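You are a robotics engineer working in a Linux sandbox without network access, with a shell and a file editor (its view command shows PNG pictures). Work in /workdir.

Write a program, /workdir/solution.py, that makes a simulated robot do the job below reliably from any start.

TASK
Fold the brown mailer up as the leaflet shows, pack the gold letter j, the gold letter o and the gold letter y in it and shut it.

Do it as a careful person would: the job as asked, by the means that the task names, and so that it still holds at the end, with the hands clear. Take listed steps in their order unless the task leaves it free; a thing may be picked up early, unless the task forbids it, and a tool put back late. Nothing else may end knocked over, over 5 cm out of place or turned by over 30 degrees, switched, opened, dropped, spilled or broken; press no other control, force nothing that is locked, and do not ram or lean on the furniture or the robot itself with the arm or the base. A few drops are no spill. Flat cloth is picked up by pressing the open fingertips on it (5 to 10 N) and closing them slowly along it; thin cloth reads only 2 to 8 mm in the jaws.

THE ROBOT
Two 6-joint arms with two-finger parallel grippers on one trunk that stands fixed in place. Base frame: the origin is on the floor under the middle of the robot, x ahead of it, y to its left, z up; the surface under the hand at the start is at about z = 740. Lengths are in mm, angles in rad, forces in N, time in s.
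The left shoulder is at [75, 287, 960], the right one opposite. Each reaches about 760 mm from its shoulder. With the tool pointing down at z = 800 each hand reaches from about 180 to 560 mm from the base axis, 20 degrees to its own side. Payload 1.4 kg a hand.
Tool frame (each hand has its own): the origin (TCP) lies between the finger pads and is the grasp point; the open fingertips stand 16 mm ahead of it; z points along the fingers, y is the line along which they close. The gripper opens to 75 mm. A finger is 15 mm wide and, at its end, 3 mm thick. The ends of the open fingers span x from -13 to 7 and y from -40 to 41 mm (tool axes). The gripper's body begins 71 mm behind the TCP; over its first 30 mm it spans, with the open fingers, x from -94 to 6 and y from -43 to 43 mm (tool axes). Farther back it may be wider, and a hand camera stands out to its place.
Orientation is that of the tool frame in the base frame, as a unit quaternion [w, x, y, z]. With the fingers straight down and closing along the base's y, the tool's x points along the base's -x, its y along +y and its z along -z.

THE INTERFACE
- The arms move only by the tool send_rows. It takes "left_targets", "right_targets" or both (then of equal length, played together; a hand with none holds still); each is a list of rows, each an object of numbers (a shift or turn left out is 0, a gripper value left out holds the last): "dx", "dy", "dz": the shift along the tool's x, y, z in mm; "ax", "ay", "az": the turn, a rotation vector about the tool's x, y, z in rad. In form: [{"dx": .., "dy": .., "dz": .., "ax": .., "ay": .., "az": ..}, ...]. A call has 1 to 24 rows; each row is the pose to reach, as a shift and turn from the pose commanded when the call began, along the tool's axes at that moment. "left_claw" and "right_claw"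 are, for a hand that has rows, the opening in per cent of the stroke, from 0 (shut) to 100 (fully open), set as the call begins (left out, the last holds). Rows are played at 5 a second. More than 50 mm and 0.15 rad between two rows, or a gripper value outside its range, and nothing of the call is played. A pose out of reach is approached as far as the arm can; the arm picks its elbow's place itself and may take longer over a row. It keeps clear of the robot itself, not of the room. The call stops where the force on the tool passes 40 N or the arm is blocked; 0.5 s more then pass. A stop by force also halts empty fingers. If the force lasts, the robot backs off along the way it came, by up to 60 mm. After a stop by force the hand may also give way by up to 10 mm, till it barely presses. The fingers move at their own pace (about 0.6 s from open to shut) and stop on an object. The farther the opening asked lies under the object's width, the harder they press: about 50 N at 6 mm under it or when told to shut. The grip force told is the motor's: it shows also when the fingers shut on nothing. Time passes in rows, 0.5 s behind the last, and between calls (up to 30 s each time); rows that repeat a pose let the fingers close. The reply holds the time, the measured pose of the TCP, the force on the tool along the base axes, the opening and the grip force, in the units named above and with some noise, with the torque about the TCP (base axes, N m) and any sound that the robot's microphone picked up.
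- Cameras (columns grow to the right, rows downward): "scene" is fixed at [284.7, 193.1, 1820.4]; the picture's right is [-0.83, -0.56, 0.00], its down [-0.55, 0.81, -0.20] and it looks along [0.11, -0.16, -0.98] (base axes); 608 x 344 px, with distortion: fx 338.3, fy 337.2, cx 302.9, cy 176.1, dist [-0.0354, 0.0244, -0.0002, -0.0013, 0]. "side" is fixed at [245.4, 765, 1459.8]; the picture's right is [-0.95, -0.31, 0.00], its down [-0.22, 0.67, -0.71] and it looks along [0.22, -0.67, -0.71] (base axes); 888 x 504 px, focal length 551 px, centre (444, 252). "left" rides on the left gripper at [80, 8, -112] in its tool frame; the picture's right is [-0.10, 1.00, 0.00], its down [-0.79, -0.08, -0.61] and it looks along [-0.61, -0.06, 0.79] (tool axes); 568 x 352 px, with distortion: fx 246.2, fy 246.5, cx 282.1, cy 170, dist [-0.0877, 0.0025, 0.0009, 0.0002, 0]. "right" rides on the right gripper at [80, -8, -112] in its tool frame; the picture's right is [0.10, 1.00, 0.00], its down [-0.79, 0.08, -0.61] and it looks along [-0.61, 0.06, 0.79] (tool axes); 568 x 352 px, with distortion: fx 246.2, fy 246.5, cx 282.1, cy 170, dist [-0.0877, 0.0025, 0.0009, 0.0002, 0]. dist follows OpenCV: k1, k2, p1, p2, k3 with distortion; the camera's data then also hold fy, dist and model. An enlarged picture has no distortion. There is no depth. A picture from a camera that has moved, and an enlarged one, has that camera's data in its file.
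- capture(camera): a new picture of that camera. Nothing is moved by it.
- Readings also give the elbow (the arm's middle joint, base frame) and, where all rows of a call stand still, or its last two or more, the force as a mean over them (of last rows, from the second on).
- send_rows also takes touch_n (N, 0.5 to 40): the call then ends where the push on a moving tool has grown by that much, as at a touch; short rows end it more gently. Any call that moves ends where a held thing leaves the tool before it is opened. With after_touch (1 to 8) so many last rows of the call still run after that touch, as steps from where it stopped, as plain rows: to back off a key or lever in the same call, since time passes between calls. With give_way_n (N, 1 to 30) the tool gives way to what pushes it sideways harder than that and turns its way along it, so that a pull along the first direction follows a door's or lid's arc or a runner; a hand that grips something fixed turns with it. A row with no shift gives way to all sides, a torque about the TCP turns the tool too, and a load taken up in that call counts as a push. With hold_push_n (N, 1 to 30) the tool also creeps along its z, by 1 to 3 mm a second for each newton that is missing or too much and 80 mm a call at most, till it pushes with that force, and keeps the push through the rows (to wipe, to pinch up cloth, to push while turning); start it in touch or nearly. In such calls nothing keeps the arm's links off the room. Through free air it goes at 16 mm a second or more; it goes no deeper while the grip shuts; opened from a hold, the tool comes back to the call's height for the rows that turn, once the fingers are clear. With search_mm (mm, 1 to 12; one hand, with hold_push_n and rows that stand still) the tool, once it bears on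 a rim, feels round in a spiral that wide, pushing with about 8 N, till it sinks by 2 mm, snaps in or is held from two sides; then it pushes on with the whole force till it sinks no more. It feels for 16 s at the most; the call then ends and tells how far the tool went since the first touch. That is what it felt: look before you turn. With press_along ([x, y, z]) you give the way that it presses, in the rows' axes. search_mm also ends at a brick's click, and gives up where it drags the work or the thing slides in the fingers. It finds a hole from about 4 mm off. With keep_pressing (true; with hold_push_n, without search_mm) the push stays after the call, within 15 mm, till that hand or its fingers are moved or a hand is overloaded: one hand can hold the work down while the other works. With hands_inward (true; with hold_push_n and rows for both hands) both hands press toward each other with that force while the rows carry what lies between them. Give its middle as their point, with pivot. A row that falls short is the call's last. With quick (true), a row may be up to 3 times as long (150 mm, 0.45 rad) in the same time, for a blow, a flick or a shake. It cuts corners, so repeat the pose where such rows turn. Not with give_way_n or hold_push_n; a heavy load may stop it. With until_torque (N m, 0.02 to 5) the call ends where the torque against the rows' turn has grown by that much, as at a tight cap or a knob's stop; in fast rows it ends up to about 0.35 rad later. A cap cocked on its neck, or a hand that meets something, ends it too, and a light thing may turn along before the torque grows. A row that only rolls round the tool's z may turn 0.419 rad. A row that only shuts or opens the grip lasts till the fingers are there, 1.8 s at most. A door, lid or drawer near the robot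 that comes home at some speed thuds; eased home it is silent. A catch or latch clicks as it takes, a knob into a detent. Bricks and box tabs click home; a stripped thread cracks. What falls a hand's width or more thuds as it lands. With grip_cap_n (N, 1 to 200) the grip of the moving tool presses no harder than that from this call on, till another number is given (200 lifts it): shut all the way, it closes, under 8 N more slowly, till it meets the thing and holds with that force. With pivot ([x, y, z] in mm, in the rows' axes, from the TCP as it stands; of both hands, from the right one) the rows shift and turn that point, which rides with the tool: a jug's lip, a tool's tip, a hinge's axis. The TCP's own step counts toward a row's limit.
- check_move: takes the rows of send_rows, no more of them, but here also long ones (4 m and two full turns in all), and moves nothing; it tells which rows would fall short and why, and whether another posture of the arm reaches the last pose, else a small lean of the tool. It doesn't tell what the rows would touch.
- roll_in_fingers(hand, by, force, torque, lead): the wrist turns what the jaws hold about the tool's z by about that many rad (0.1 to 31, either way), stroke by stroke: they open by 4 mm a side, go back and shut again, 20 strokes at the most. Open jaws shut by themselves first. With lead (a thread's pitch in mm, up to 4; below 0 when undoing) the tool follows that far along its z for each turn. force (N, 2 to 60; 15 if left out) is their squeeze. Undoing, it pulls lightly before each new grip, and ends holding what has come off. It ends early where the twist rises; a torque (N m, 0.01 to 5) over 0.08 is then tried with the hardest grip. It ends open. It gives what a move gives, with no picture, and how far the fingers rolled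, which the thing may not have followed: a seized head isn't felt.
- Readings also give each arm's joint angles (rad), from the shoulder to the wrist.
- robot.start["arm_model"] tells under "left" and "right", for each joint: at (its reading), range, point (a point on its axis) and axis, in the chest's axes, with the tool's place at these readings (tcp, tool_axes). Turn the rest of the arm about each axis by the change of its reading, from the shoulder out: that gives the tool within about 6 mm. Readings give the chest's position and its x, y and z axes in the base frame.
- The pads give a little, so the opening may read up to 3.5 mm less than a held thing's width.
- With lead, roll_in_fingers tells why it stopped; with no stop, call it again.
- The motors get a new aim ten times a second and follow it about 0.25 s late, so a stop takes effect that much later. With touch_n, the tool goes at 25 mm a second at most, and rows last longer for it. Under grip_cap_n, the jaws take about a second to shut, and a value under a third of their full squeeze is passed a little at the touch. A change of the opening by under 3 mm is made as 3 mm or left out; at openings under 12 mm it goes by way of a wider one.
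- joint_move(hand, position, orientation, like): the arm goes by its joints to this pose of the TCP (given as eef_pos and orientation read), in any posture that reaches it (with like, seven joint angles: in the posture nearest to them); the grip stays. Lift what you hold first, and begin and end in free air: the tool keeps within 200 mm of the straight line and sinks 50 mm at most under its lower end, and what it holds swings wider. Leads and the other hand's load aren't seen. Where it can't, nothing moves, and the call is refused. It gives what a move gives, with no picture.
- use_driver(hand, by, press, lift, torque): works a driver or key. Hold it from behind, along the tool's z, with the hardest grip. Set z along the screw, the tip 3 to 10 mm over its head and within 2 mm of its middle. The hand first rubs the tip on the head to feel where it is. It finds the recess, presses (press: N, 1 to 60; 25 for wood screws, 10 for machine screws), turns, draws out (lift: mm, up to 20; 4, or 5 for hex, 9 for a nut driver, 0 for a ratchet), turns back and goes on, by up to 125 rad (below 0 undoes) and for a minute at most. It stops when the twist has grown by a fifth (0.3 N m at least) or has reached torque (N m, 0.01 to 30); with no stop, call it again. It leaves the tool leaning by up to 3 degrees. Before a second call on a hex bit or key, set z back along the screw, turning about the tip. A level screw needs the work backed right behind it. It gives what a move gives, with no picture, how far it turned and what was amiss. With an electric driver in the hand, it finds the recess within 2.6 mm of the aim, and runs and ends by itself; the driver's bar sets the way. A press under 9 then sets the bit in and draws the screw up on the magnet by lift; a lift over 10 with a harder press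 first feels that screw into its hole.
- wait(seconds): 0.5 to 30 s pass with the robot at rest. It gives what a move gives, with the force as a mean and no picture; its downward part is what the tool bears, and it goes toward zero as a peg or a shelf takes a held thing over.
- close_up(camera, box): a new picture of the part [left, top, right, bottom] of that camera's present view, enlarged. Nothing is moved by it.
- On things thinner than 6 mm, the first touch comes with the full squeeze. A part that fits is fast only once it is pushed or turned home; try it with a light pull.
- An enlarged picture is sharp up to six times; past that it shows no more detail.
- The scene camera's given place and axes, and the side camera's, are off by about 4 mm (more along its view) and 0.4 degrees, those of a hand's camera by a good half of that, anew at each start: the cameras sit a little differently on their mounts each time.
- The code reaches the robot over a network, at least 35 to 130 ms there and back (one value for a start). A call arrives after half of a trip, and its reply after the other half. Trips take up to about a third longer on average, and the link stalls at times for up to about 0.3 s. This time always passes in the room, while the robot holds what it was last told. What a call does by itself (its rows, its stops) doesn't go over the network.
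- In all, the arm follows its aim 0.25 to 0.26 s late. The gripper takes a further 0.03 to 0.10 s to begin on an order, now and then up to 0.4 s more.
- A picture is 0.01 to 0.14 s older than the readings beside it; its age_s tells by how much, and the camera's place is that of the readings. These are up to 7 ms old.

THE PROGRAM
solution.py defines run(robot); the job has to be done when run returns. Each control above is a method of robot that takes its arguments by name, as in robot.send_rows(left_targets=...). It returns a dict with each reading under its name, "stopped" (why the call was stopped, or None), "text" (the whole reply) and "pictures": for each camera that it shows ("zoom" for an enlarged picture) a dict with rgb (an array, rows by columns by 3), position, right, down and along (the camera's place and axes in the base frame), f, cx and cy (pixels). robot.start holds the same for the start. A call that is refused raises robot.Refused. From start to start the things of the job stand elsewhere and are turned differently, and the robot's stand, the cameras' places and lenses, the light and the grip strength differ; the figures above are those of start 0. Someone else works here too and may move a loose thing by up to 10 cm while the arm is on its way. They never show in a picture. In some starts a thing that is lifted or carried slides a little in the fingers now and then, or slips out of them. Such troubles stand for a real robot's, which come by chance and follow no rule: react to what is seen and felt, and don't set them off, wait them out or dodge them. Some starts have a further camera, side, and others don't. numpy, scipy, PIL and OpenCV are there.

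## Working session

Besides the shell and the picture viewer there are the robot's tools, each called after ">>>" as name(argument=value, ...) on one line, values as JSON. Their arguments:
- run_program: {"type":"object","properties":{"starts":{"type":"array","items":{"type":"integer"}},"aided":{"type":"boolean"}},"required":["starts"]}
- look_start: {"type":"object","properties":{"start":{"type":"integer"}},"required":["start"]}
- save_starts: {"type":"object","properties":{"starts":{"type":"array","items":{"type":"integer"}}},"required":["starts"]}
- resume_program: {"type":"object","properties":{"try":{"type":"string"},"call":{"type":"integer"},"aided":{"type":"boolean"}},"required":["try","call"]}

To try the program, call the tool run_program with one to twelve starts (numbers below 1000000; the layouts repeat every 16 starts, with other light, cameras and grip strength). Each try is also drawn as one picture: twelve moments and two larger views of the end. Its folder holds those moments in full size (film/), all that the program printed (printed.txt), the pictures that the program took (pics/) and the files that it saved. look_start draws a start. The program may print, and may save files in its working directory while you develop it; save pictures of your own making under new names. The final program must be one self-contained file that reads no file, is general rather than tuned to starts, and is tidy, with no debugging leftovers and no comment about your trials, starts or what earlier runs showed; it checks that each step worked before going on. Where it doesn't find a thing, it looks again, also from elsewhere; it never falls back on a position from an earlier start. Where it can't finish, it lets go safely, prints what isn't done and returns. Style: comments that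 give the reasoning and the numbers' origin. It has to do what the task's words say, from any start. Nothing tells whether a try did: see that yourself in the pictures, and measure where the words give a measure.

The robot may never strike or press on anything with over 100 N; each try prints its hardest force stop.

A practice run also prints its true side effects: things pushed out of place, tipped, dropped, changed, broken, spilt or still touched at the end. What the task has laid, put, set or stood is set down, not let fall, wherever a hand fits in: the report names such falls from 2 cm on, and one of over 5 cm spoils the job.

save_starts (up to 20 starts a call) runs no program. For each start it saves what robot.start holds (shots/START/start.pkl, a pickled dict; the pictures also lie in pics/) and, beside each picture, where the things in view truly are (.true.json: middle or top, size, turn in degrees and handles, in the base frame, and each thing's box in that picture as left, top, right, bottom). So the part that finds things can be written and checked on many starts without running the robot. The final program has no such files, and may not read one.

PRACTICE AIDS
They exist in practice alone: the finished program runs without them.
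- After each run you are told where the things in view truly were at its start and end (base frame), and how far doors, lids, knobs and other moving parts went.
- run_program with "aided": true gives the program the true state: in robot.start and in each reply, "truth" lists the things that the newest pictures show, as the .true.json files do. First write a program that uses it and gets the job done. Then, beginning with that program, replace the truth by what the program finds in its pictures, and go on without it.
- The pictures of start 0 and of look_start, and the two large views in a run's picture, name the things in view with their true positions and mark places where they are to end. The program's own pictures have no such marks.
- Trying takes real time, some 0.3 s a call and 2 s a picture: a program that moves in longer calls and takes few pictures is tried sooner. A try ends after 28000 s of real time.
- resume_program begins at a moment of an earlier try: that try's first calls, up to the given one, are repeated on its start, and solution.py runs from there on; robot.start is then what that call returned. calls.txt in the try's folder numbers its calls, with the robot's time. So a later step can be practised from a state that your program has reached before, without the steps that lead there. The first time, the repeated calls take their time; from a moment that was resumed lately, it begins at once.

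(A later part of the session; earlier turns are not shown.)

```bash
cd /workdir; ls dev; wc -l dev/*.py; cat dev/mk.sh; cat dev/k1_geom.py dev/k2_model.py
```

```text
004_start15.pkl
004_start6.pkl
base.py
build.py
cal1.py
cal2.py
cal3.py
clear.pkl
dry.py
fitclear.py
fitclear2.py
fitclear3.py
fitk.py
k1_geom.py
k2_model.py
k3_vision.py
k4_arm.py
k5_job.py
mk.sh
t1.py
x1.py
x2.py
x3.py
x4.py
x5.py
x6.py
x7.py
x8.py
xlib.py
   81 dev/base.py
    5 dev/build.py
   21 dev/cal1.py
   50 dev/cal2.py
   56 dev/cal3.py
   84 dev/dry.py
   14 dev/fitclear.py
   35 dev/fitclear2.py
   25 dev/fitclear3.py
   18 dev/fitk.py
  144 dev/k1_geom.py
   83 dev/k2_model.py
   68 dev/k3_vision.py
  195 dev/k4_arm.py
  242 dev/k5_job.py
   13 dev/t1.py
   19 dev/x1.py
   38 dev/x2.py
   43 dev/x3.py
   31 dev/x4.py
   28 dev/x5.py
   23 dev/x6.py
   26 dev/x7.py
   22 dev/x8.py
  102 dev/xlib.py
 1466 total
#!/bin/bash
# mk.sh xN.py [pkl]: build a dev solution (keeps DEV notes) and dry-run it
cd /workdir/dev; cat $(ls k[0-9]_*.py) xlib.py $1 | grep -v '^from [kx][0-9l].*# DEV$' > ../solution.py
python3 dry.py ${START:-10} ${2:-$(grep -o "/workdir/runs/[^']*pkl" $1 | head -1)}
import numpy as np
import cv2
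from scipy.ndimage import map_coordinates
from scipy.optimize import least_squares
from scipy.spatial.transform import Rotation

TABLE = 740.0          # height of the table top
DEG = np.pi / 180


# --------------------------------------------------------------------------
# Poses are 4 x 4 matrices, in mm.
# --------------------------------------------------------------------------

def rot(vector):
    angle = float(np.linalg.norm(vector))
    if angle < 1e-12:
        return np.eye(3)
    x, y, z = np.asarray(vector, float) / angle
    k = np.array([[0, -z, y], [z, 0, -x], [-y, x, 0]])
    return np.eye(3) + np.sin(angle) * k + (1 - np.cos(angle)) * k @ k


def rx(a):
    return np.array([[1, 0, 0], [0, np.cos(a), -np.sin(a)], [0, np.sin(a), np.cos(a)]])


def ry(a):
    return np.array([[np.cos(a), 0, np.sin(a)], [0, 1, 0], [-np.sin(a), 0, np.cos(a)]])


def rz(a):
    return np.array([[np.cos(a), -np.sin(a), 0], [np.sin(a), np.cos(a), 0], [0, 0, 1]])


def rotvec(matrix):
    return Rotation.from_matrix(matrix).as_rotvec()


def unit(vector):
    vector = np.asarray(vector, float)
    return vector / np.linalg.norm(vector)


def pose(position=(0, 0, 0), matrix=None):
    result = np.eye(4)
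    result[:3, 3] = position
    if matrix is not None:
        result[:3, :3] = matrix
    return result


def inv(t):
    return pose(-t[:3, :3].T @ t[:3, 3], t[:3, :3].T)


def apply(t, points):
    return np.asarray(points, float) @ t[:3, :3].T + t[:3, 3]


def twist(x):
    return pose(x[:3], rot(x[3:]))


def untwist(t):
    return np.r_[t[:3, 3], rotvec(t[:3, :3])]


def shifted(t, offset):
    return pose(offset) @ t


def between(a, b, share):
    turn = rotvec(a[:3, :3].T @ b[:3, :3])
    return pose(a[:3, 3] + share * (b[:3, 3] - a[:3, 3]), a[:3, :3] @ rot(share * turn))


def hinge(point, axis, angle):
    matrix = rot(np.asarray(axis, float) * angle)
    return pose(np.asarray(point, float) - matrix @ point, matrix)


def from_quaternion(q):
    return Rotation.from_quat([q[1], q[2], q[3], q[0]]).as_matrix()


def to_quaternion(matrix):
    x, y, z, w = Rotation.from_matrix(matrix).as_quat()
    return [float(w), float(x), float(y), float(z)]


# --------------------------------------------------------------------------
# The arm.  Lengths and ranges are those of robot.start["arm_model"].
# Joints: swing, shoulder, elbow, wrist pitch, wrist yaw, roll, with the signs
# made alike for both arms.  side is +1 for the left and -1 for the right.
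# --------------------------------------------------------------------------

UPPER_ARM, FOREARM, FOREARM_KINK, WRIST_LINK = 264.0, 252.2, 0.2402, 74.0
WRIST_TO_TCP = np.array([44.0, 0.0, 166.4])
JOINT_LOW = np.array([-2.5, -1.53, 0.24, -1.535, -1.535, -2.059])
JOINT_HIGH = np.array([2.5, 2.05, 3.05, 1.535, 1.535, 2.059])


def arm_root(side):
    return np.array([60.0, 300.0 * side, 960.0])


def arm_points(side, q):
    """Shoulder, elbow, wrist pitch joint, wrist centre, and the tool's pose."""
    swing = rz(q[0])
    angles = (q[1], q[1] + q[2] - FOREARM_KINK, q[1] + q[2] + q[3])
    points = [arm_root(side) + 20 * swing[:, 0]]
    for length, angle in zip((UPPER_ARM, FOREARM, WRIST_LINK), angles):
        points.append(points[-1] + length * (swing @ [np.sin(angle), 0, np.cos(angle)]))
    matrix = swing @ ry(angles[2]) @ rx(q[4]) @ rz(q[5])
    return points, pose(points[-1] + matrix @ WRIST_TO_TCP, matrix)


def forward(side, q):
    return arm_points(side, q)[1]


def inverse(side, tool):
    """Joint angles for a tool pose, and how far (rad) they are inside their ranges."""
    wrist = tool[:3, 3] - tool[:3, :3] @ WRIST_TO_TCP - arm_root(side)
    swing = np.arctan2(wrist[1], wrist[0])
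    local = rz(-swing) @ tool[:3, :3]
    pitch = np.arctan2(local[0, 2], local[2, 2]) % (2 * np.pi)
    yaw = -np.arcsin(np.clip(local[1, 2], -1, 1))
    roll = np.arctan2(local[1, 0], local[1, 1])
    out = np.hypot(wrist[0], wrist[1]) - 20 - WRIST_LINK * np.sin(pitch)
    up = wrist[2] - WRIST_LINK * np.cos(pitch)
    span = np.hypot(out, up)
    bend = np.arccos(np.clip((span ** 2 - UPPER_ARM ** 2 - FOREARM ** 2) / (2 * UPPER_ARM * FOREARM), -1, 1))
    shoulder = np.arctan2(out, up) - np.arctan2(FOREARM * np.sin(bend), UPPER_ARM + FOREARM * np.cos(bend))
    elbow = bend + FOREARM_KINK
    q = np.array([swing, shoulder, elbow, pitch - shoulder - elbow, yaw, roll])
    stretch = (UPPER_ARM + FOREARM - span) / 150
    return q, min((q - JOINT_LOW).min(), (JOINT_HIGH - q).min(), stretch)


def read_joints(reply, hand, side):
    q = reply[hand + "_joint angles"]
    return np.array([-side * q[0], q[1], q[3], q[4], -side * (q[5] - np.pi / 2), -side * q[6]])
from k1_geom import *  # DEV

# --------------------------------------------------------------------------
# The mailer.  Its frame has the origin on the table under the middle of the
# floor, u toward the lid, v to the left.  The figures were measured on
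# enlarged pictures of the flat blank; the creases lie in the card's mid-plane.
# --------------------------------------------------------------------------

CARD = 3.0
WALL_U, WALL_HEIGHT = 61.5, 74.5          # creases of the front and back wall
EAR_V, EAR_END = 95.0, 152.3
SIDE_V, RIM_V, INNER_V, SIDE_END = 98.3, 173.3, 180.1, 252.5
LID_U, TUCK_U, TUCK_END = 136.0, 256.0, 324.7
WING_V, WING_END = 86.0, 152.0


def mirrored(half):
    return half + [(u, -v) for u, v in reversed(half)]


def make_panels():
    """name: (parent, a point of the crease, its axis, corners when flat)."""
    panels = {
        "floor": (None, None, None, mirrored([(-WALL_U, SIDE_V), (WALL_U, SIDE_V)])),
        "front": ("floor", (-WALL_U, 0), (0, 1),
                  mirrored([(-127.3, 5), (-131, 8.7), (-LID_U, 10), (-LID_U, EAR_V), (-WALL_U, EAR_V)])),
        "back": ("floor", (WALL_U, 0), (0, -1), mirrored([(WALL_U, EAR_V), (LID_U, EAR_V)])),
        "lid": ("back", (LID_U, 0), (0, -1), mirrored([(LID_U, WING_V), (TUCK_U, WING_V)])),
        "tuck": ("lid", (TUCK_U, 0), (0, -1),
                 mirrored([(TUCK_U, 82), (304.7, 82), (312.4, 80.5), (318.8, 76.1), (323.2, 69.7), (TUCK_END, 62)])),
    }
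    ear = [(134, EAR_V), (132, 127.7), (118, EAR_END), (68.3, EAR_END), (64.3, 148.3), (64.3, EAR_V)]
    wing = [(139, WING_V), (142, 103), (150, 118), (160, 129.5), (170, 139), (189, WING_END), (225.7, WING_END),
            (249.4, WING_V)]
    for s in (1, -1):
        for name, parent, crease, corners in (
                ("front ear", "front", EAR_V, [(-u, v) for u, v in ear]),
                ("back ear", "back", EAR_V, ear),
                ("wing", "lid", WING_V, wing),
                ("outer", "floor", SIDE_V, [(-62.5, SIDE_V), (-62.5, RIM_V), (62.5, RIM_V), (62.5, SIDE_V)]),
                ("rim", ("outer", s), RIM_V, [(-58.5, RIM_V), (-58.3, INNER_V), (58.3, INNER_V), (58.5, RIM_V)]),
                ("inner", ("rim", s), INNER_V,
                 [(-58.3, INNER_V), (-55.7, SIDE_END), (55.7, SIDE_END), (58.3, INNER_V)])):
            panels[name, s] = (parent, (0, s * crease), (s, 0), [(u, s * v) for u, v in corners])
    return panels


PANELS = make_panels()


def panel_poses(angles):
    """Where each panel has gone from its flat place, for crease angles in degrees."""
    poses = {"floor": np.eye(4)}
    for name, (parent, point, axis, _) in PANELS.items():
        if parent is not None:
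            poses[name] = poses[parent] @ hinge(np.array([*point, CARD / 2]), (*axis, 0), angles.get(name, 0) * DEG)
    return poses


def flat_outline():
    half = [(-127.3, 5), (-131, 8.7), (-LID_U, 10), (-LID_U, EAR_V), (-134, EAR_V), (-132, 127.7), (-118, EAR_END),
            (-68.3, EAR_END), (-62.5, 148.3), (-62.5, 174.5), (-58.5, 174.5), (-55.7, SIDE_END), (-44, SIDE_END),
            (-42.5, 255.7), (-22, 255.7), (-20.5, SIDE_END), (20.5, SIDE_END), (22, 255.7), (42.5, 255.7),
            (44, SIDE_END), (55.7, SIDE_END), (58.5, 174.5), (62.5, 174.5), (62.5, 148.3), (68.3, EAR_END),
            (118, EAR_END), (132, 127.7), (134, EAR_V), (LID_U, 88), (139, 88)]
    half += PANELS["wing", 1][3][1:-1] + [(248.7, 88), (TUCK_U, 87.5)] + PANELS["tuck"][3][:6]
    return np.array(mirrored(half), float)


OUTLINE = flat_outline()


def outline_samples(step=6.0):
    """Points along the longer edges of the flat blank's top face, with outward normals."""
    points, normals = [], []
    for a, b in zip(OUTLINE, np.roll(OUTLINE, -1, 0)):
        length = np.linalg.norm(b - a)
        if length >= 14:
            along = (b - a) / length
            for s in np.linspace(4, length - 4, max(int((length - 8) / step) + 1, 2)):
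                points.append([*(a + along * s), CARD])
                normals.append([-along[1], along[0], 0])
    return np.array(points), np.array(normals)
```

```bash
cd /workdir; cat dev/k4_arm.py
```

```text
from k3_vision import *  # DEV

# --------------------------------------------------------------------------
# Where a hand truly is.  The motors' readings are off by an offset in each
# joint, a shift and tilt of the arm's root and some sag under the hand's
# weight; the camera also sits a little off on its mount.
# --------------------------------------------------------------------------

#                      joint offsets (rad)                    root (mm, rad)       sag (rad / N m)
ERROR_MEAN = np.r_[0, 0, 0, 0, 0, 0, 0, 0, 0, 0, -0.015, 0.006, 0.011, 0.010, np.zeros(6)]
ERROR_SPREAD = np.r_[0.012, 0.012, 0.03, 0.06, 0.03, 0.04, 15, 5, 4, 0.008, 0.008, 0.005, 0.005, 0.005,
                     2.5, 2.5, 2.5, 0.004, 0.004, 0.004]


def sag_torques(side, q):
    """Gravity's torque (N m) on elbow, wrist pitch and wrist yaw, from rough link masses."""
    points, tool = arm_points(side, q)
    pitch_axis = rz(q[0])[:, 1]
    yaw_axis = rz(q[0]) @ ry(q[1] + q[2] + q[3])[:, 0]
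    masses = [((points[1] + points[2]) / 2, 0.85), ((points[2] + points[3]) / 2, 0.46),
              (apply(tool, [-44, 0, -131]), 0.35), (apply(tool, [-40, 0, -95]), 0.55)]
    return np.array([sum(-9.81e-3 * kg * (axis[0] * (at - joint)[1] - axis[1] * (at - joint)[0])
                         for at, kg in masses[k:])
                     for k, (axis, joint) in enumerate(zip((pitch_axis, pitch_axis, yaw_axis), points[1:]))])


def true_tool(side, errors, read):
    q = inverse(side, read)[0]
    bent = q + errors[:6]
    bent[2:5] += errors[11:14] * sag_torques(side, q)
    root = pose(arm_root(side))
    return root @ twist(np.r_[errors[6:11], 0]) @ inv(root) @ forward(side, bent) @ inv(forward(side, q)) @ read


STIFFNESS = np.array([85.0, 85.0, 80.0, 12.0, 12.0, 11.0])      # N m / rad, from give against felt force


def pressed(side, tool, force, point):
    """The pose to command so that the soft arm, held at tool, pushes with force (N) at point."""
    q = inverse(side, tool)[0]
    here = forward(side, q)
    local = apply(inv(here), point)
    torques = np.array([(apply(forward(side, q + 1e-5 * step), local) - point) @ force / 1e-2 for step in np.eye(6)])
    return forward(side, q + torques / STIFFNESS) @ inv(here) @ tool


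class Arm:
    def __init__(self, hand, start):
        self.hand, self.side = hand, 1 if hand == "left" else -1
        self.errors = ERROR_MEAN.copy()
        self.sightings = []
        self.take(start)
        self.command = self.read.copy()
        self.mount = inv(self.read) @ camera_pose(start["pictures"][hand])

    def take(self, reply):
        self.read = pose(reply[self.hand + "_eef_pos"], from_quaternion(reply[self.hand + "_orientation"]))
        self.force = np.array(reply[self.hand + "_wrist_force"], float)
        self.width = reply[self.hand + "_width"]

    @property
    def tool(self):
        return true_tool(self.side, self.errors, self.read)

    @property
    def aim(self):
        return true_tool(self.side, self.errors, self.command)

    def reading_for(self, tool):
        read = tool
        for _ in range(4):
            read = twist(untwist(tool @ inv(true_tool(self.side, self.errors, read)) @ read))
        return read

    def margin(self, tool):
        """Room to the nearest limit: of a joint in rad, or of the beam in units of 150 mm."""
        read = self.reading_for(tool)
        return min(inverse(self.side, read)[1], beam_clearance(self.side, read) / 150)

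    def camera(self, picture, errors=None):
        """True pose of the hand's camera when it took the picture."""
        errors = self.errors if errors is None else errors
        return true_tool(self.side, errors, camera_pose(picture) @ inv(self.mount)) @ self.mount @ twist(errors[14:])

    def add_sighting(self, picture, box, view, information):
        """Refit the errors to all views of the mailer so far."""
        scatter = np.diag([0.4, 0.4, 0.4, 0.0015, 0.0015, 0.0015]) ** 2      # play in the joints
        weight = np.linalg.cholesky(np.linalg.inv(np.linalg.inv(information) + scatter)).T
        self.sightings.append(({k: picture[k] for k in ("position", "right", "down", "along")}, box, view, weight))

        def misfit(x):
            errors = ERROR_MEAN + x * ERROR_SPREAD
            return np.concatenate([x] + [w @ untwist(inv(self.camera(p, errors)) @ b @ inv(v))
                                         for p, b, v, w in self.sightings])

        fit = least_squares(misfit, (self.errors - ERROR_MEAN) / ERROR_SPREAD, loss="soft_l1", f_scale=2.5,
                            max_nfev=6)
        self.errors = ERROR_MEAN + fit.x * ERROR_SPREAD


FINGERTIP = 16.0                       # ahead of the TCP
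DOWN = np.diag([-1.0, 1.0, -1.0])      # fingers down, closing along y, camera toward the robot


def attitude(heading, lean=0.0, bank=0.0):
    """Tool axes from degrees: the heading of the fingers' slanted edge, the fingertips' lean
    toward that heading, and their lean to the left of it."""
    return rz(heading * DEG) @ rx(bank * DEG) @ ry(-lean * DEG) @ DOWN


def tip_at(point, axes, x=0.0, y=0.0):
    """The tool's pose that puts the fingertips' point (x, y in tool axes) at a place."""
    return pose(np.asarray(point, float) - axes @ [x, y, FINGERTIP], axes)


def beam_clearance(side, tool):
    """Distance that the robot's own check leaves between the hand and the beam that carries the arms."""
    balls = np.array([[85, 18 * side, -150, 53], [-6, -45, -49, 57], [-6, 45, -49, 57], [-55, 13 * side, -59, 113]])
    at = apply(tool, balls[:, :3])
    return (np.hypot(np.maximum(at[:, 0] - 130, 0), np.maximum(np.abs(at[:, 2] - 825) - 25, 0)) - balls[:, 3]).min()


def wrist_clearance(one, other):
    """Distance to spare before the robot's own check stops the two wrists, 135 mm apart."""
    axis = [[-46, 0, z] for z in (-160, -178, -195)]
    return np.linalg.norm(apply(one, axis)[:, None] - apply(other, axis), axis=2).min() - 135


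class Unfinished(Exception):
    """A step did not work and cannot be made good."""


class Hands:
    """Moves both arms through true poses; keeps the commanded poses that rows count from."""

    def __init__(self, robot):
        self.robot = robot
        self.left, self.right = Arm("left", robot.start), Arm("right", robot.start)
        self.stopped = None

    def take(self, reply):
        self.left.take(reply)
        self.right.take(reply)
        self.reply = reply
        return reply

    def picture(self, camera):
        return self.robot.capture(camera=camera)["pictures"][camera]

    def jump(self, arm, tool):
        read = arm.reading_for(tool)
        self.take(self.robot.joint_move(hand=arm.hand, position=read[:3, 3].tolist(),
                                        orientation=to_quaternion(read[:3, :3])))
        arm.command = read

    def swing_path(self, arm, tool):
        """Poses from where the hand is to tool, evenly spaced in the joints, so that none is out of range."""
        start, end = (inverse(arm.side, read)[0] for read in (arm.command, arm.reading_for(tool)))
        shares = np.linspace(0, 1, int(np.abs(end - start).max() / 0.25) + 2)[1:-1]
        return [true_tool(arm.side, arm.errors, forward(arm.side, start + k * (end - start))) for k in shares] + [tool]

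    def move(self, paths, speed=150.0, claws=None, rest=0, **options):
        """paths: {arm: [true tool poses]}, all of one length; speed in mm/s."""
        arms = list(paths)
        rows = {arm: [] for arm in arms}
        last = {arm: arm.aim for arm in arms}
        for goals in zip(*paths.values()):
            count = 1
            for arm, goal in zip(arms, goals):
                step = untwist(inv(last[arm]) @ goal)
                count = max(count, np.linalg.norm(step[:3]) / min(speed / 5, 45),
                            np.linalg.norm(step[3:]) / min(speed / 800, 0.135))
            count = int(np.ceil(count))
            for arm, goal in zip(arms, goals):
                rows[arm] += [arm.reading_for(between(last[arm], goal, (k + 1) / count)) for k in range(count)]
                last[arm] = goal
        for arm in arms:
            rows[arm] += rows[arm][-1:] * rest
        for first in range(0, len(rows[arms[0]]), 24):
            call = dict(options)
            for arm in arms:
                steps = [untwist(inv(arm.command) @ row) for row in rows[arm][first:first + 24]]
                call[arm.hand + "_targets"] = [dict(zip(("dx", "dy", "dz", "ax", "ay", "az"), s.tolist()))
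                                               for s in steps]
                if claws and arm in claws and first == 0:
                    call[arm.hand + "_claw"] = float(np.clip(claws[arm] / 0.75, 0, 100))
            reply = self.take(self.robot.send_rows(**call))
            self.stopped = reply["stopped"] or next((f"{key}: {reply[key]}" for key in reply if "out of reach" in key), None)
            if self.stopped:
                for arm in (self.left, self.right) if reply["stopped"] else arms:
                    arm.command = arm.read.copy()
                return False
            for arm in arms:
                arm.command = rows[arm][first:first + 24][-1]
        return True
```

```bash
cd /workdir; cat dev/k5_job.py; cat dev/xlib.py dev/x8.py
```

```text
from k4_arm import *  # DEV

U, V = np.array([1.0, 0, 0]), np.array([0, 1.0, 0])


def up(tool, height):
    return shifted(tool, [0, 0, height])


def crease_turn(name, degrees):
    """The motion that turns a panel about its crease, with its parent lying flat."""
    _, point, axis, _ = PANELS[name]
    return hinge(np.array([*point, CARD / 2]), (*axis, 0), degrees * DEG)


class Work:
    """Motions of the hands, given in the mailer's frame."""

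    def __init__(self, hands, box):
        self.hands, self.left, self.right = hands, hands.left, hands.right
        self.box = box
        self.angles = {}
        self.note = lambda *a, **k: None  # DEV

    def go(self, arm, tools, speed=100.0, jaws=None, **options):
        tools = tools if isinstance(tools, list) else [tools]
        return self.hands.move({arm: [self.box @ tool for tool in tools]}, speed,
                               None if jaws is None else {arm: jaws}, **options)

    def where(self, arm):
        return inv(self.box) @ arm.tool

    def bearing(self, arm, tool, newtons, point=None):
        """The pose to command so that the hand stays at tool and bears down with that force."""
        tool = self.box @ tool
        point = apply(tool, [0, 0, FINGERTIP]) if point is None else apply(self.box, point)
        return inv(self.box) @ pressed(arm.side, tool, np.array([0, 0, -newtons]), point)

    def travel(self, arm, tool, jaws=None):
        self.hands.move({arm: self.hands.swing_path(arm, self.box @ tool)}, 220,
                        None if jaws is None else {arm: jaws}, grip_cap_n=200)

    def park(self, arm):
        self.travel(arm, inv(self.box) @ pose([170, 540 * arm.side, 1000], attitude(50 * arm.side)))

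    def choose(self, arm, choices, plan):
        """The first choice whose poses all leave the arm some room, or else the one that leaves most."""
        other = (self.right if arm is self.left else self.left).aim
        best = (-np.inf, None)
        for choice in choices:
            room = min(min(arm.margin(self.box @ tool), wrist_clearance(self.box @ tool, other) / 150)
                       for tool in plan(choice))
            best = max(best, (room, choice), key=lambda entry: entry[0])
            if room > 0.15:
                break
        return best[1]

    def hold_down(self, arm, point):
        def plan(choice):
            tool = tip_at(point, attitude(0, choice[0], -arm.side * choice[1]), x=5 * np.sign(choice[0]))
            return [up(tool, 70), up(tool, 8), self.bearing(arm, up(tool, 2), 12)]

        path = plan(self.choose(arm, [(lean, bank) for bank in (40, 25, 10) for lean in (10, 22, 34, 0, -12)], plan))
        self.travel(arm, path[0], jaws=0)
        self.go(arm, path[1:])
        self.note("hold")  # DEV

    def lift_off(self, arm, height=90):
        self.go(arm, [up(self.where(arm), 4), up(self.where(arm), height)], 150)

    def straddle(self, name, u, length):
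        arm, side = self.left, name[1]
        crease = abs(PANELS[name][1][1])
        opening = min(length + 4, 75)
        foot = np.array([u, side * (crease + length - opening), CARD])

        def plan(lean):
            axes = attitude(0, lean, -side * np.degrees(CARD / opening))
            tool = tip_at([u, side * (crease + length), 0], axes, x=6 * np.sign(lean), y=side * opening / 2)
            near = [shifted(tool, [0, side * out, z]) for out, z in ((8, 70), (8, 8), (8, -1), (-3, -1))]
            return near + [self.bearing(arm, crease_turn(name, a) @ tool, 20, foot) for a in (0, 10, 20, 30, 42, 54)]

        path = plan(self.choose(arm, (15, 22, 30, 38, 8, 0, -8), plan))
        self.travel(arm, path[0], jaws=opening)
        self.go(arm, path[1])
        self.go(arm, path[2:5], 40)
        self.go(arm, path[4], jaws=0, grip_cap_n=7.5, rest=1)
        self.note("grip")  # DEV
        self.go(arm, path[5:], 70)
        self.note("raised", name)  # DEV
        self.go(arm, path[-1], jaws=75, grip_cap_n=200, rest=1)
        self.go(arm, up(self.where(arm), 8))
        self.travel(arm, up(path[0], 15))
        self.angles[name] = 20
        self.note("free", name)  # DEV

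    def fold_ear(self, arm, name):
        side = name[1]
        u = 88 if name[0] == "back ear" else -84

        def plan(choice):
            lean, bank, end_bank = choice

            def finger(angle, radius, below, up_finger=0):
                axes = attitude(0, lean, -side * np.interp(angle, (60, 130), (bank, end_bank)))
                point = apply(crease_turn(name, angle), [u, side * (EAR_V + radius), CARD / 2 - below])
                return tip_at(point + up_finger * axes[:, 2], axes)

            scoop = [finger(a, EAR_END - EAR_V, 0, 12) for a in (15, 25, 35, 45, 55)]
            beside = shifted(scoop[0], [0, side * 14, 0])
            return ([up(beside, 70), beside] + scoop
                    + [finger(a, 45, 4.5) for a in (75, 100, 120, 140, 160, 172, 183, 160, 135, 110, 85, 70)]
                    + [up(finger(70, 52, 4.5), 50)])

        path = plan(self.choose(arm, [(lean, *banks) for banks in ((22, 0), (12, -10), (40, 40))
                                      for lean in (15, 25, 35, 5, -5)], plan))
        self.travel(arm, path[0], jaws=0)
        self.go(arm, path[1:7], 70)
        self.note("scooped", name)  # DEV
        self.go(arm, path[7:14], 80, rest=1)
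        self.note("over", name)  # DEV
        self.go(arm, path[14:], 100)
        self.angles[name] = 89
        self.note("free", name)  # DEV

    def ear_grip(self, name, wall_angle, lean, reach=(42, 42)):
        """Tool pose with the jaws on a standing ear."""
        wall = PANELS[name][0]
        u = WALL_U + reach[0]
        point = apply(crease_turn(wall, wall_angle), [u if wall == "back" else -u, name[1] * EAR_V, reach[1]])
        return pose(point, attitude(0, lean))

    def slide(self, arm, tool, goal):
        """Carry the mailer over the table, gripped at tool, until its frame is at goal."""
        start = self.box
        self.hands.move({arm: [between(start, goal, k) @ tool for k in np.linspace(0, 1, 6)[1:]]}, 70, rest=1)
        self.box = goal

    def pinch(self, arm, tool, newtons):
        self.travel(arm, up(tool, 75), jaws=34)
        self.go(arm, tool, 100)
        self.go(arm, tool, jaws=0, grip_cap_n=newtons, rest=1)
        self.note("pinch")  # DEV

    def let_go(self, arm, height=75):
        self.go(arm, self.where(arm), jaws=30, grip_cap_n=200)
        self.lift_off(arm, height)

    def raise_wall(self, arm, name):
        """Take a standing ear lightly, so that it can swivel between the pads, and carry it up with its wall."""
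        wall = PANELS[name][0]
        start = self.angles.get(wall, 0)
        leans = (0, 30) if wall == "back" else (15, 0)

        def grip(angle):
            return self.ear_grip(name, angle, np.interp(angle, (0, 90), leans))

        self.pinch(arm, grip(start), 5)
        self.go(arm, [grip(a) for a in np.linspace(start, 96, 7)[1:]], 60, rest=1)
        self.angles[wall] = 90
        self.note("wall up", "box", wall, "lid", name)  # DEV
        return grip

    def crease_wall(self, arm, name):
        wall = PANELS[name][0]
        grip = self.raise_wall(arm, name)
        rest = self.angles[wall] = 32 if wall == "back" else 43
        self.go(arm, [grip(a) for a in np.linspace(90, rest, 5)], 70)
        self.let_go(arm)
        self.note("free", "box", wall, "lid", name)  # DEV

    def flap_point(self, side, angles, along, below):
        """A point on the side flap's inner wall, at a distance along it from its crease."""
        place = panel_poses(dict(zip((("outer", side), ("rim", side), ("inner", side)), angles)))["inner", side]
        return apply(place, [0, side * (INNER_V + along), CARD / 2 - below])

    def raise_flap(self, arm):
        side = arm.side

        def plan(lean):
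            def finger(angles, along, below, bank, up_finger=0):
                axes = attitude(0, lean, -side * bank)
                return tip_at(self.flap_point(side, angles, along, below) + up_finger * axes[:, 2], axes)

            scoop = [finger(a, 70, 0, 42, 14) for a in ((0, 0, 17), (10, 4, 24), (20, 8, 28))]
            beside = shifted(scoop[0], [0, side * 16, 0])
            push = [finger(a, 48, 4.5, 42) for a in ((35, 10, 30), (55, 13, 31), (75, 15, 33), (92, 20, 36))]
            back = [finger(a, 48, 4.5, 42) for a in ((70, 12, 30), (48, 5, 22), (35, 0, 18))]
            return [up(beside, 70), beside] + scoop + push + back + [shifted(back[-1], [0, side * 10, 70])]

        path = plan(self.choose(arm, (10, 20, 30, 0), plan))
        self.travel(arm, path[0], jaws=0)
        self.go(arm, path[1:5], 70)
        self.note("scooped", *[(n, side) for n in ("outer", "rim", "inner")])  # DEV
        self.go(arm, path[5:9], 90)
        self.note("flap up", *[(n, side) for n in ("outer", "rim", "inner")])  # DEV
        self.go(arm, path[9:], 120)
        self.angles.update({("outer", side): 43, ("rim", side): 3, ("inner", side): 18})
        self.note("free", *[(n, side) for n in ("outer", "rim", "inner")])  # DEV

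    def prop_walls(self):
        """The right hand raises each wall in turn; the left hand's fingers take it over, lying across its ear."""
        holder, helper = self.left, self.right
        axes = attitude(90, -30)
        spot = np.array([-38.0, EAR_V, 72.6])
        level = pose(spot - axes @ [-6 - 22 * 0.78, 33, FINGERTIP - 22 * 0.63], axes)
        tilted = hinge(spot, V, -7 * DEG) @ level
        self.travel(holder, shifted(tilted, [0, 0, 50]), jaws=62)
        self.raise_wall(helper, ("front ear", -1))
        self.go(holder, [up(tilted, 8), self.bearing(holder, tilted, 9, spot)], 50)
        self.note("front held", "box", "front", ("front ear", 1))  # DEV
        self.let_go(helper)
        self.raise_wall(helper, ("back ear", -1))
        self.go(holder, self.bearing(holder, level, 16, spot + [33, 0, 0]), 30, rest=1)
        self.note("both held", "box", "front", "back", ("front ear", 1), ("back ear", 1))  # DEV
        self.let_go(helper)
        self.note("helper off", "box", "front", "back", "lid", ("front ear", -1), ("back ear", -1))  # DEV

    def roll_flap(self, arm):
        side = arm.side
        names = [(n, side) for n in ("outer", "rim", "inner")]

        def hand(angles, opening, bank):
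            return tip_at(self.flap_point(side, angles, 48, 1.5), attitude(0, 24, -side * bank), y=-side * (opening / 2 + 1.5))

        start = hand((30, 0, 15), 75, 25)
        self.travel(arm, up(start, 90), jaws=75)
        self.go(arm, [start] + [hand(a, 75, 25) for a in ((50, 5, 22), (70, 12, 30), (90, 20, 35), (90, 35, 45), (90, 45, 45))], 80)
        self.angles.update(dict(zip(names, (90, 45, 45))))
        self.note("over", *names)  # DEV
        for fold, height in ((45, 56), (52, 52), (60, 46), (67, 40), (74, 34), (80, 30)):
            lead = self.flap_point(side, (90, fold, fold), 48, 1.5)
            span = np.array([SIDE_V + 2.5 - side * lead[1] - 1.5, lead[2] - height])
            opening, bank = np.hypot(*span), np.degrees(np.arctan2(span[1], span[0]))
            tool = hand((90, fold, fold), opening, bank)
            self.angles.update(dict(zip(names, (90, fold, fold))))
            self.go(arm, tool, 80, jaws=opening)
            self.note(fold, *names)  # DEV
        tool = tip_at([0, side * 95, 28], attitude(0, 24))
        self.angles.update(dict(zip(names, (90, 90, 90))))
        self.go(arm, tool, jaws=0, grip_cap_n=15, rest=2)
        self.note("shut", "box", *names)  # DEV
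from k5_job import *  # DEV
import pickle, time, os
np.set_printoptions(precision=1,suppress=True,linewidth=200)
SHORT={'front wall':'F','back wall':'B','lid':'Lid','tuck flap':'Tk','front ear':'fe','back ear':'be','outer wall':'o','wall top':'t','inner wall':'i','lid wing':'w'}
def tstate(truth,only=None):
    out=[]
    for t in truth or []:
        n=t['name'].replace('brown mailer ','')
        if 'now' in t:
            p=''
            if n.startswith('left '): p='L';n=n[5:]
            if n.startswith('right '): p='R';n=n[6:]
            out.append('%s%s=%.0f'%(p,SHORT[n],t['now']))
        elif n=='brown mailer': out.insert(0,'box%s y%.0f t%.0f'%([int(x) for x in t['centre']],t['yaw']+90,t['tilt']))
    if only: out=[o for o in out if o.split('=')[0].split('[')[0] in only.split()]
    return ' '.join(out[:1]+sorted(out[1:]))
def truth_box(truth):
    T={t['name']:t for t in truth}; c=np.array(T['brown mailer']['centre'])
    return pose([c[0],c[1],TABLE],rz((T['brown mailer']['yaw']+90)*DEG))
def calibrate0(H,box):
    for arm,other in((H.left,H.right),(H.right,H.left)):
        s=arm.side
        H.jump(other,pose([200,-s*520,1000],DOWN))
        n=0
        for (hd,ln,bk,du,dv,dist) in [(-20,0,0,30,0,300),(-70,10,0,0,40,260),(20,-15,15,40,-40,280),(-45,25,-15,0,-40,260),(-30,-20,0,40,60,250),(-60,-10,20,40,-60,270),(0,15,-15,0,-80,260),(-40,0,0,0,-100,260),(-40,20,0,0,-60,300)]:
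            R=attitude(hd*s,ln,bk*s); look=R@[-.35,0,.94]
            cam=apply(box,[du,-dv*s,0])-look*dist
            T=pose(cam-R@[80,0,-112],R)
            if arm.margin(T)<.1 or T[2,3]<830: continue
            H.jump(arm,T); H.take(H.robot.wait(seconds=.5)); p=H.picture(arm.hand)
            v0=inv(arm.camera(p))@box
            view,info,sup=fit_flat_blank(p,v0,(25,15,8,4,3))
            e=untwist(inv(arm.camera(p)@inv(arm.tool)@arm.tool)@box@inv(view))
            if sup>50: arm.add_sighting(p,box,view,info); n+=1
            print(arm.hand,sup,'innov',e[:3],np.degrees(e[3:]))
            if n>=6: break
        H.jump(arm,pose([200,s*520,1000],DOWN))
def save(H,name,**kw):
    r=H.robot; H.robot=None; rep=H.reply; H.reply=None
    pickle.dump((dict(L=H.left.__dict__,R=H.right.__dict__),kw),open(name+'.pkl','wb')); H.robot=r; H.reply=rep
def load(robot,path):
    H=Hands.__new__(Hands); H.robot=robot; d,kw=pickle.load(open(path,'rb'))
    H.left=Arm.__new__(Arm); H.left.__dict__=d['L']; H.right=Arm.__new__(Arm); H.right.__dict__=d['R']; H.stopped=None
    return H,kw
def zoom(H,cam,P,half,start=None):
    c=CAMS[cam]; u=pixels(c,apply(inv(camera_pose(c)),P)); h,w=c['rgb'].shape[:2]
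    hp=half*c['f']/np.linalg.norm(np.array(P)-c['position'])
    b=[max(u[0]-hp*w/h,0),max(u[1]-hp,0),min(u[0]+hp*w/h,w),min(u[1]+hp,h)]
    return H.robot.close_up(camera=cam,box=[float(x) for x in b])
CAMS={}
def _tipat(P,R,y=0.,x=0.):
    return pose(np.asarray(P,float)-R@[x,y,16],R)
def look(H,P=None,half=150,cams=('side',)):
    tr=[]
    for c in cams:
        r=zoom(H,c,P,half) if P is not None else H.robot.capture(camera=c)
        tr+=[t for t in r['truth'] if t['name'] not in [a['name'] for a in tr]]
    return tstate(tr)
def extra(r):
    known=('time_s','left_eef','left_ori','left_wrist','left_ft','left_wid','left_grasp','left_joint a','left_elbow','right_eef','right_ori','right_wrist','right_ft','right_wid','right_grasp','right_joint a','right_elbow','chest','left joints allow','right joints allow')
    return ' | '.join(l for l in r['text'].split('\n') if l and not l.startswith(known))
def chk(H,arm,T):
    s=untwist(inv(arm.command)@arm.reading_for(T))
    r=H.robot.check_move(**{arm.hand+'_targets':[dict(zip(("dx", "dy", "dz", "ax", "ay", "az"), s.tolist()))]})
    return r['text']
LOG=[]
def log(H):
    for a in (H.left,H.right):
        LOG.append((a.side,a.command.copy(),a.read.copy(),a.force.copy(),np.array(H.reply[a.hand+'_ft_torque'])))
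def dump(): pickle.dump(LOG,open('log.pkl','wb'))

CODE={'front':'F','back':'B','lid':'Lid','tuck':'Tk','front ear':'fe','back ear':'be','outer':'o','rim':'t','inner':'i','wing':'w'}
def code(n): return CODE[n] if isinstance(n,str) and n in CODE else n if isinstance(n,str) else ('L' if n[1]>0 else 'R')+CODE[n[0]]
def begin(robot,path):
    H,kw=load(robot,path); CAMS.update(kw['cams']); W=Work(H,kw['box']); W.angles=kw.get('angles',{})
    if getattr(robot,'dry',0) is True: robot.work=W
    W.calls=kw.get('calls',38)
    class Count:
        def __getattr__(s,n):
            f=getattr(robot,n)
            if not callable(f) or n=='Refused': return f
            def g(**k):
                W.calls+=1; r=f(**k)
                for h in('left','right'):
                    if h+'_targets' in k: W.last=h
                if 'click' in r['text'].lower() or r['stopped'] or 'out of reach' in r['text']: print('  *',W.calls,extra(r)[:160])
                return r
            return g
    H.robot=Count()
    def note(tag,*names,arm=None):
        a=arm or getattr(H,W.last); names=' '.join(code(n) for n in names)
        print(tag,a.hand[0],'tip',apply(W.where(a),[0,0,16]).round(),'F',(W.box[:3,:3].T@a.force).round(),'w',a.width,tstate(H.reply['truth'],names) if names else '')
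    W.note=note
    return W
def keep(W,name):
    save(W.hands,name,box=W.box,cams=CAMS,angles=W.angles,calls=W.calls); print('== kept',name,'call',W.calls)
def truebox(W):
    r=W.hands.robot.capture(camera='scene')
    if r['truth']:
        b=truth_box(r['truth']); print('box off',untwist(inv(W.box)@b)[[0,1,5]]*[1,1,57.3],tstate(r['truth'])); W.box=b
def snap(W,P=(0,0,40),half=150,cam='side'):
    r=zoom(W.hands,cam,apply(W.box,P),half); print('snap',tstate(r['truth']))
from xlib import *  # DEV
def run(robot):
    W=begin(robot,'/workdir/runs/020_start10/a.pkl'); L,R=W.left,W.right
    note=W.note; W.note=lambda t,*a,**k: note(t,*a,**k) if t not in('grip','hold','raised','scooped','over','pinch') else None
    if os.environ.get('BOX'): b=eval(os.environ['BOX']); W.box=pose([b[0],b[1],TABLE],rz(b[2]*DEG))
    W.hold_down(R,[0,-235,3])
    for n in (('front ear',1),('back ear',-1)):
        W.stage=code(n)
        W.straddle(n,90 if n[0]=='back ear' else -82,57.3); W.fold_ear(L,n)
    W.stage='inner'
    W.straddle(('inner',1),0,72.4)
    W.lift_off(R); W.park(R)
    W.straddle(('inner',-1),0,72.4)
    n=('front ear',-1); W.stage=code(n); W.straddle(n,-82,57.3)
    W.hold_down(L,[20,60,3]); W.fold_ear(R,n); W.lift_off(L)
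    truebox(W); keep(W,'b'); W.note=note; W.stage='walls'
    W.hold_down(R,[0,-145,3])
    W.crease_wall(L,('back ear',1)); W.crease_wall(L,('front ear',1))
    W.lift_off(R); W.stage='flap'
    W.hold_down(L,[0,70,3]); W.raise_flap(R); W.lift_off(L)
    W.stage='slide'; g=W.ear_grip(('front ear',1),43,10); W.pinch(L,g,25); W.slide(L,g,pose([385,140,TABLE])); W.let_go(L)
    W.park(L); W.park(R); truebox(W); keep(W,'c'); snap(W,half=200)
```

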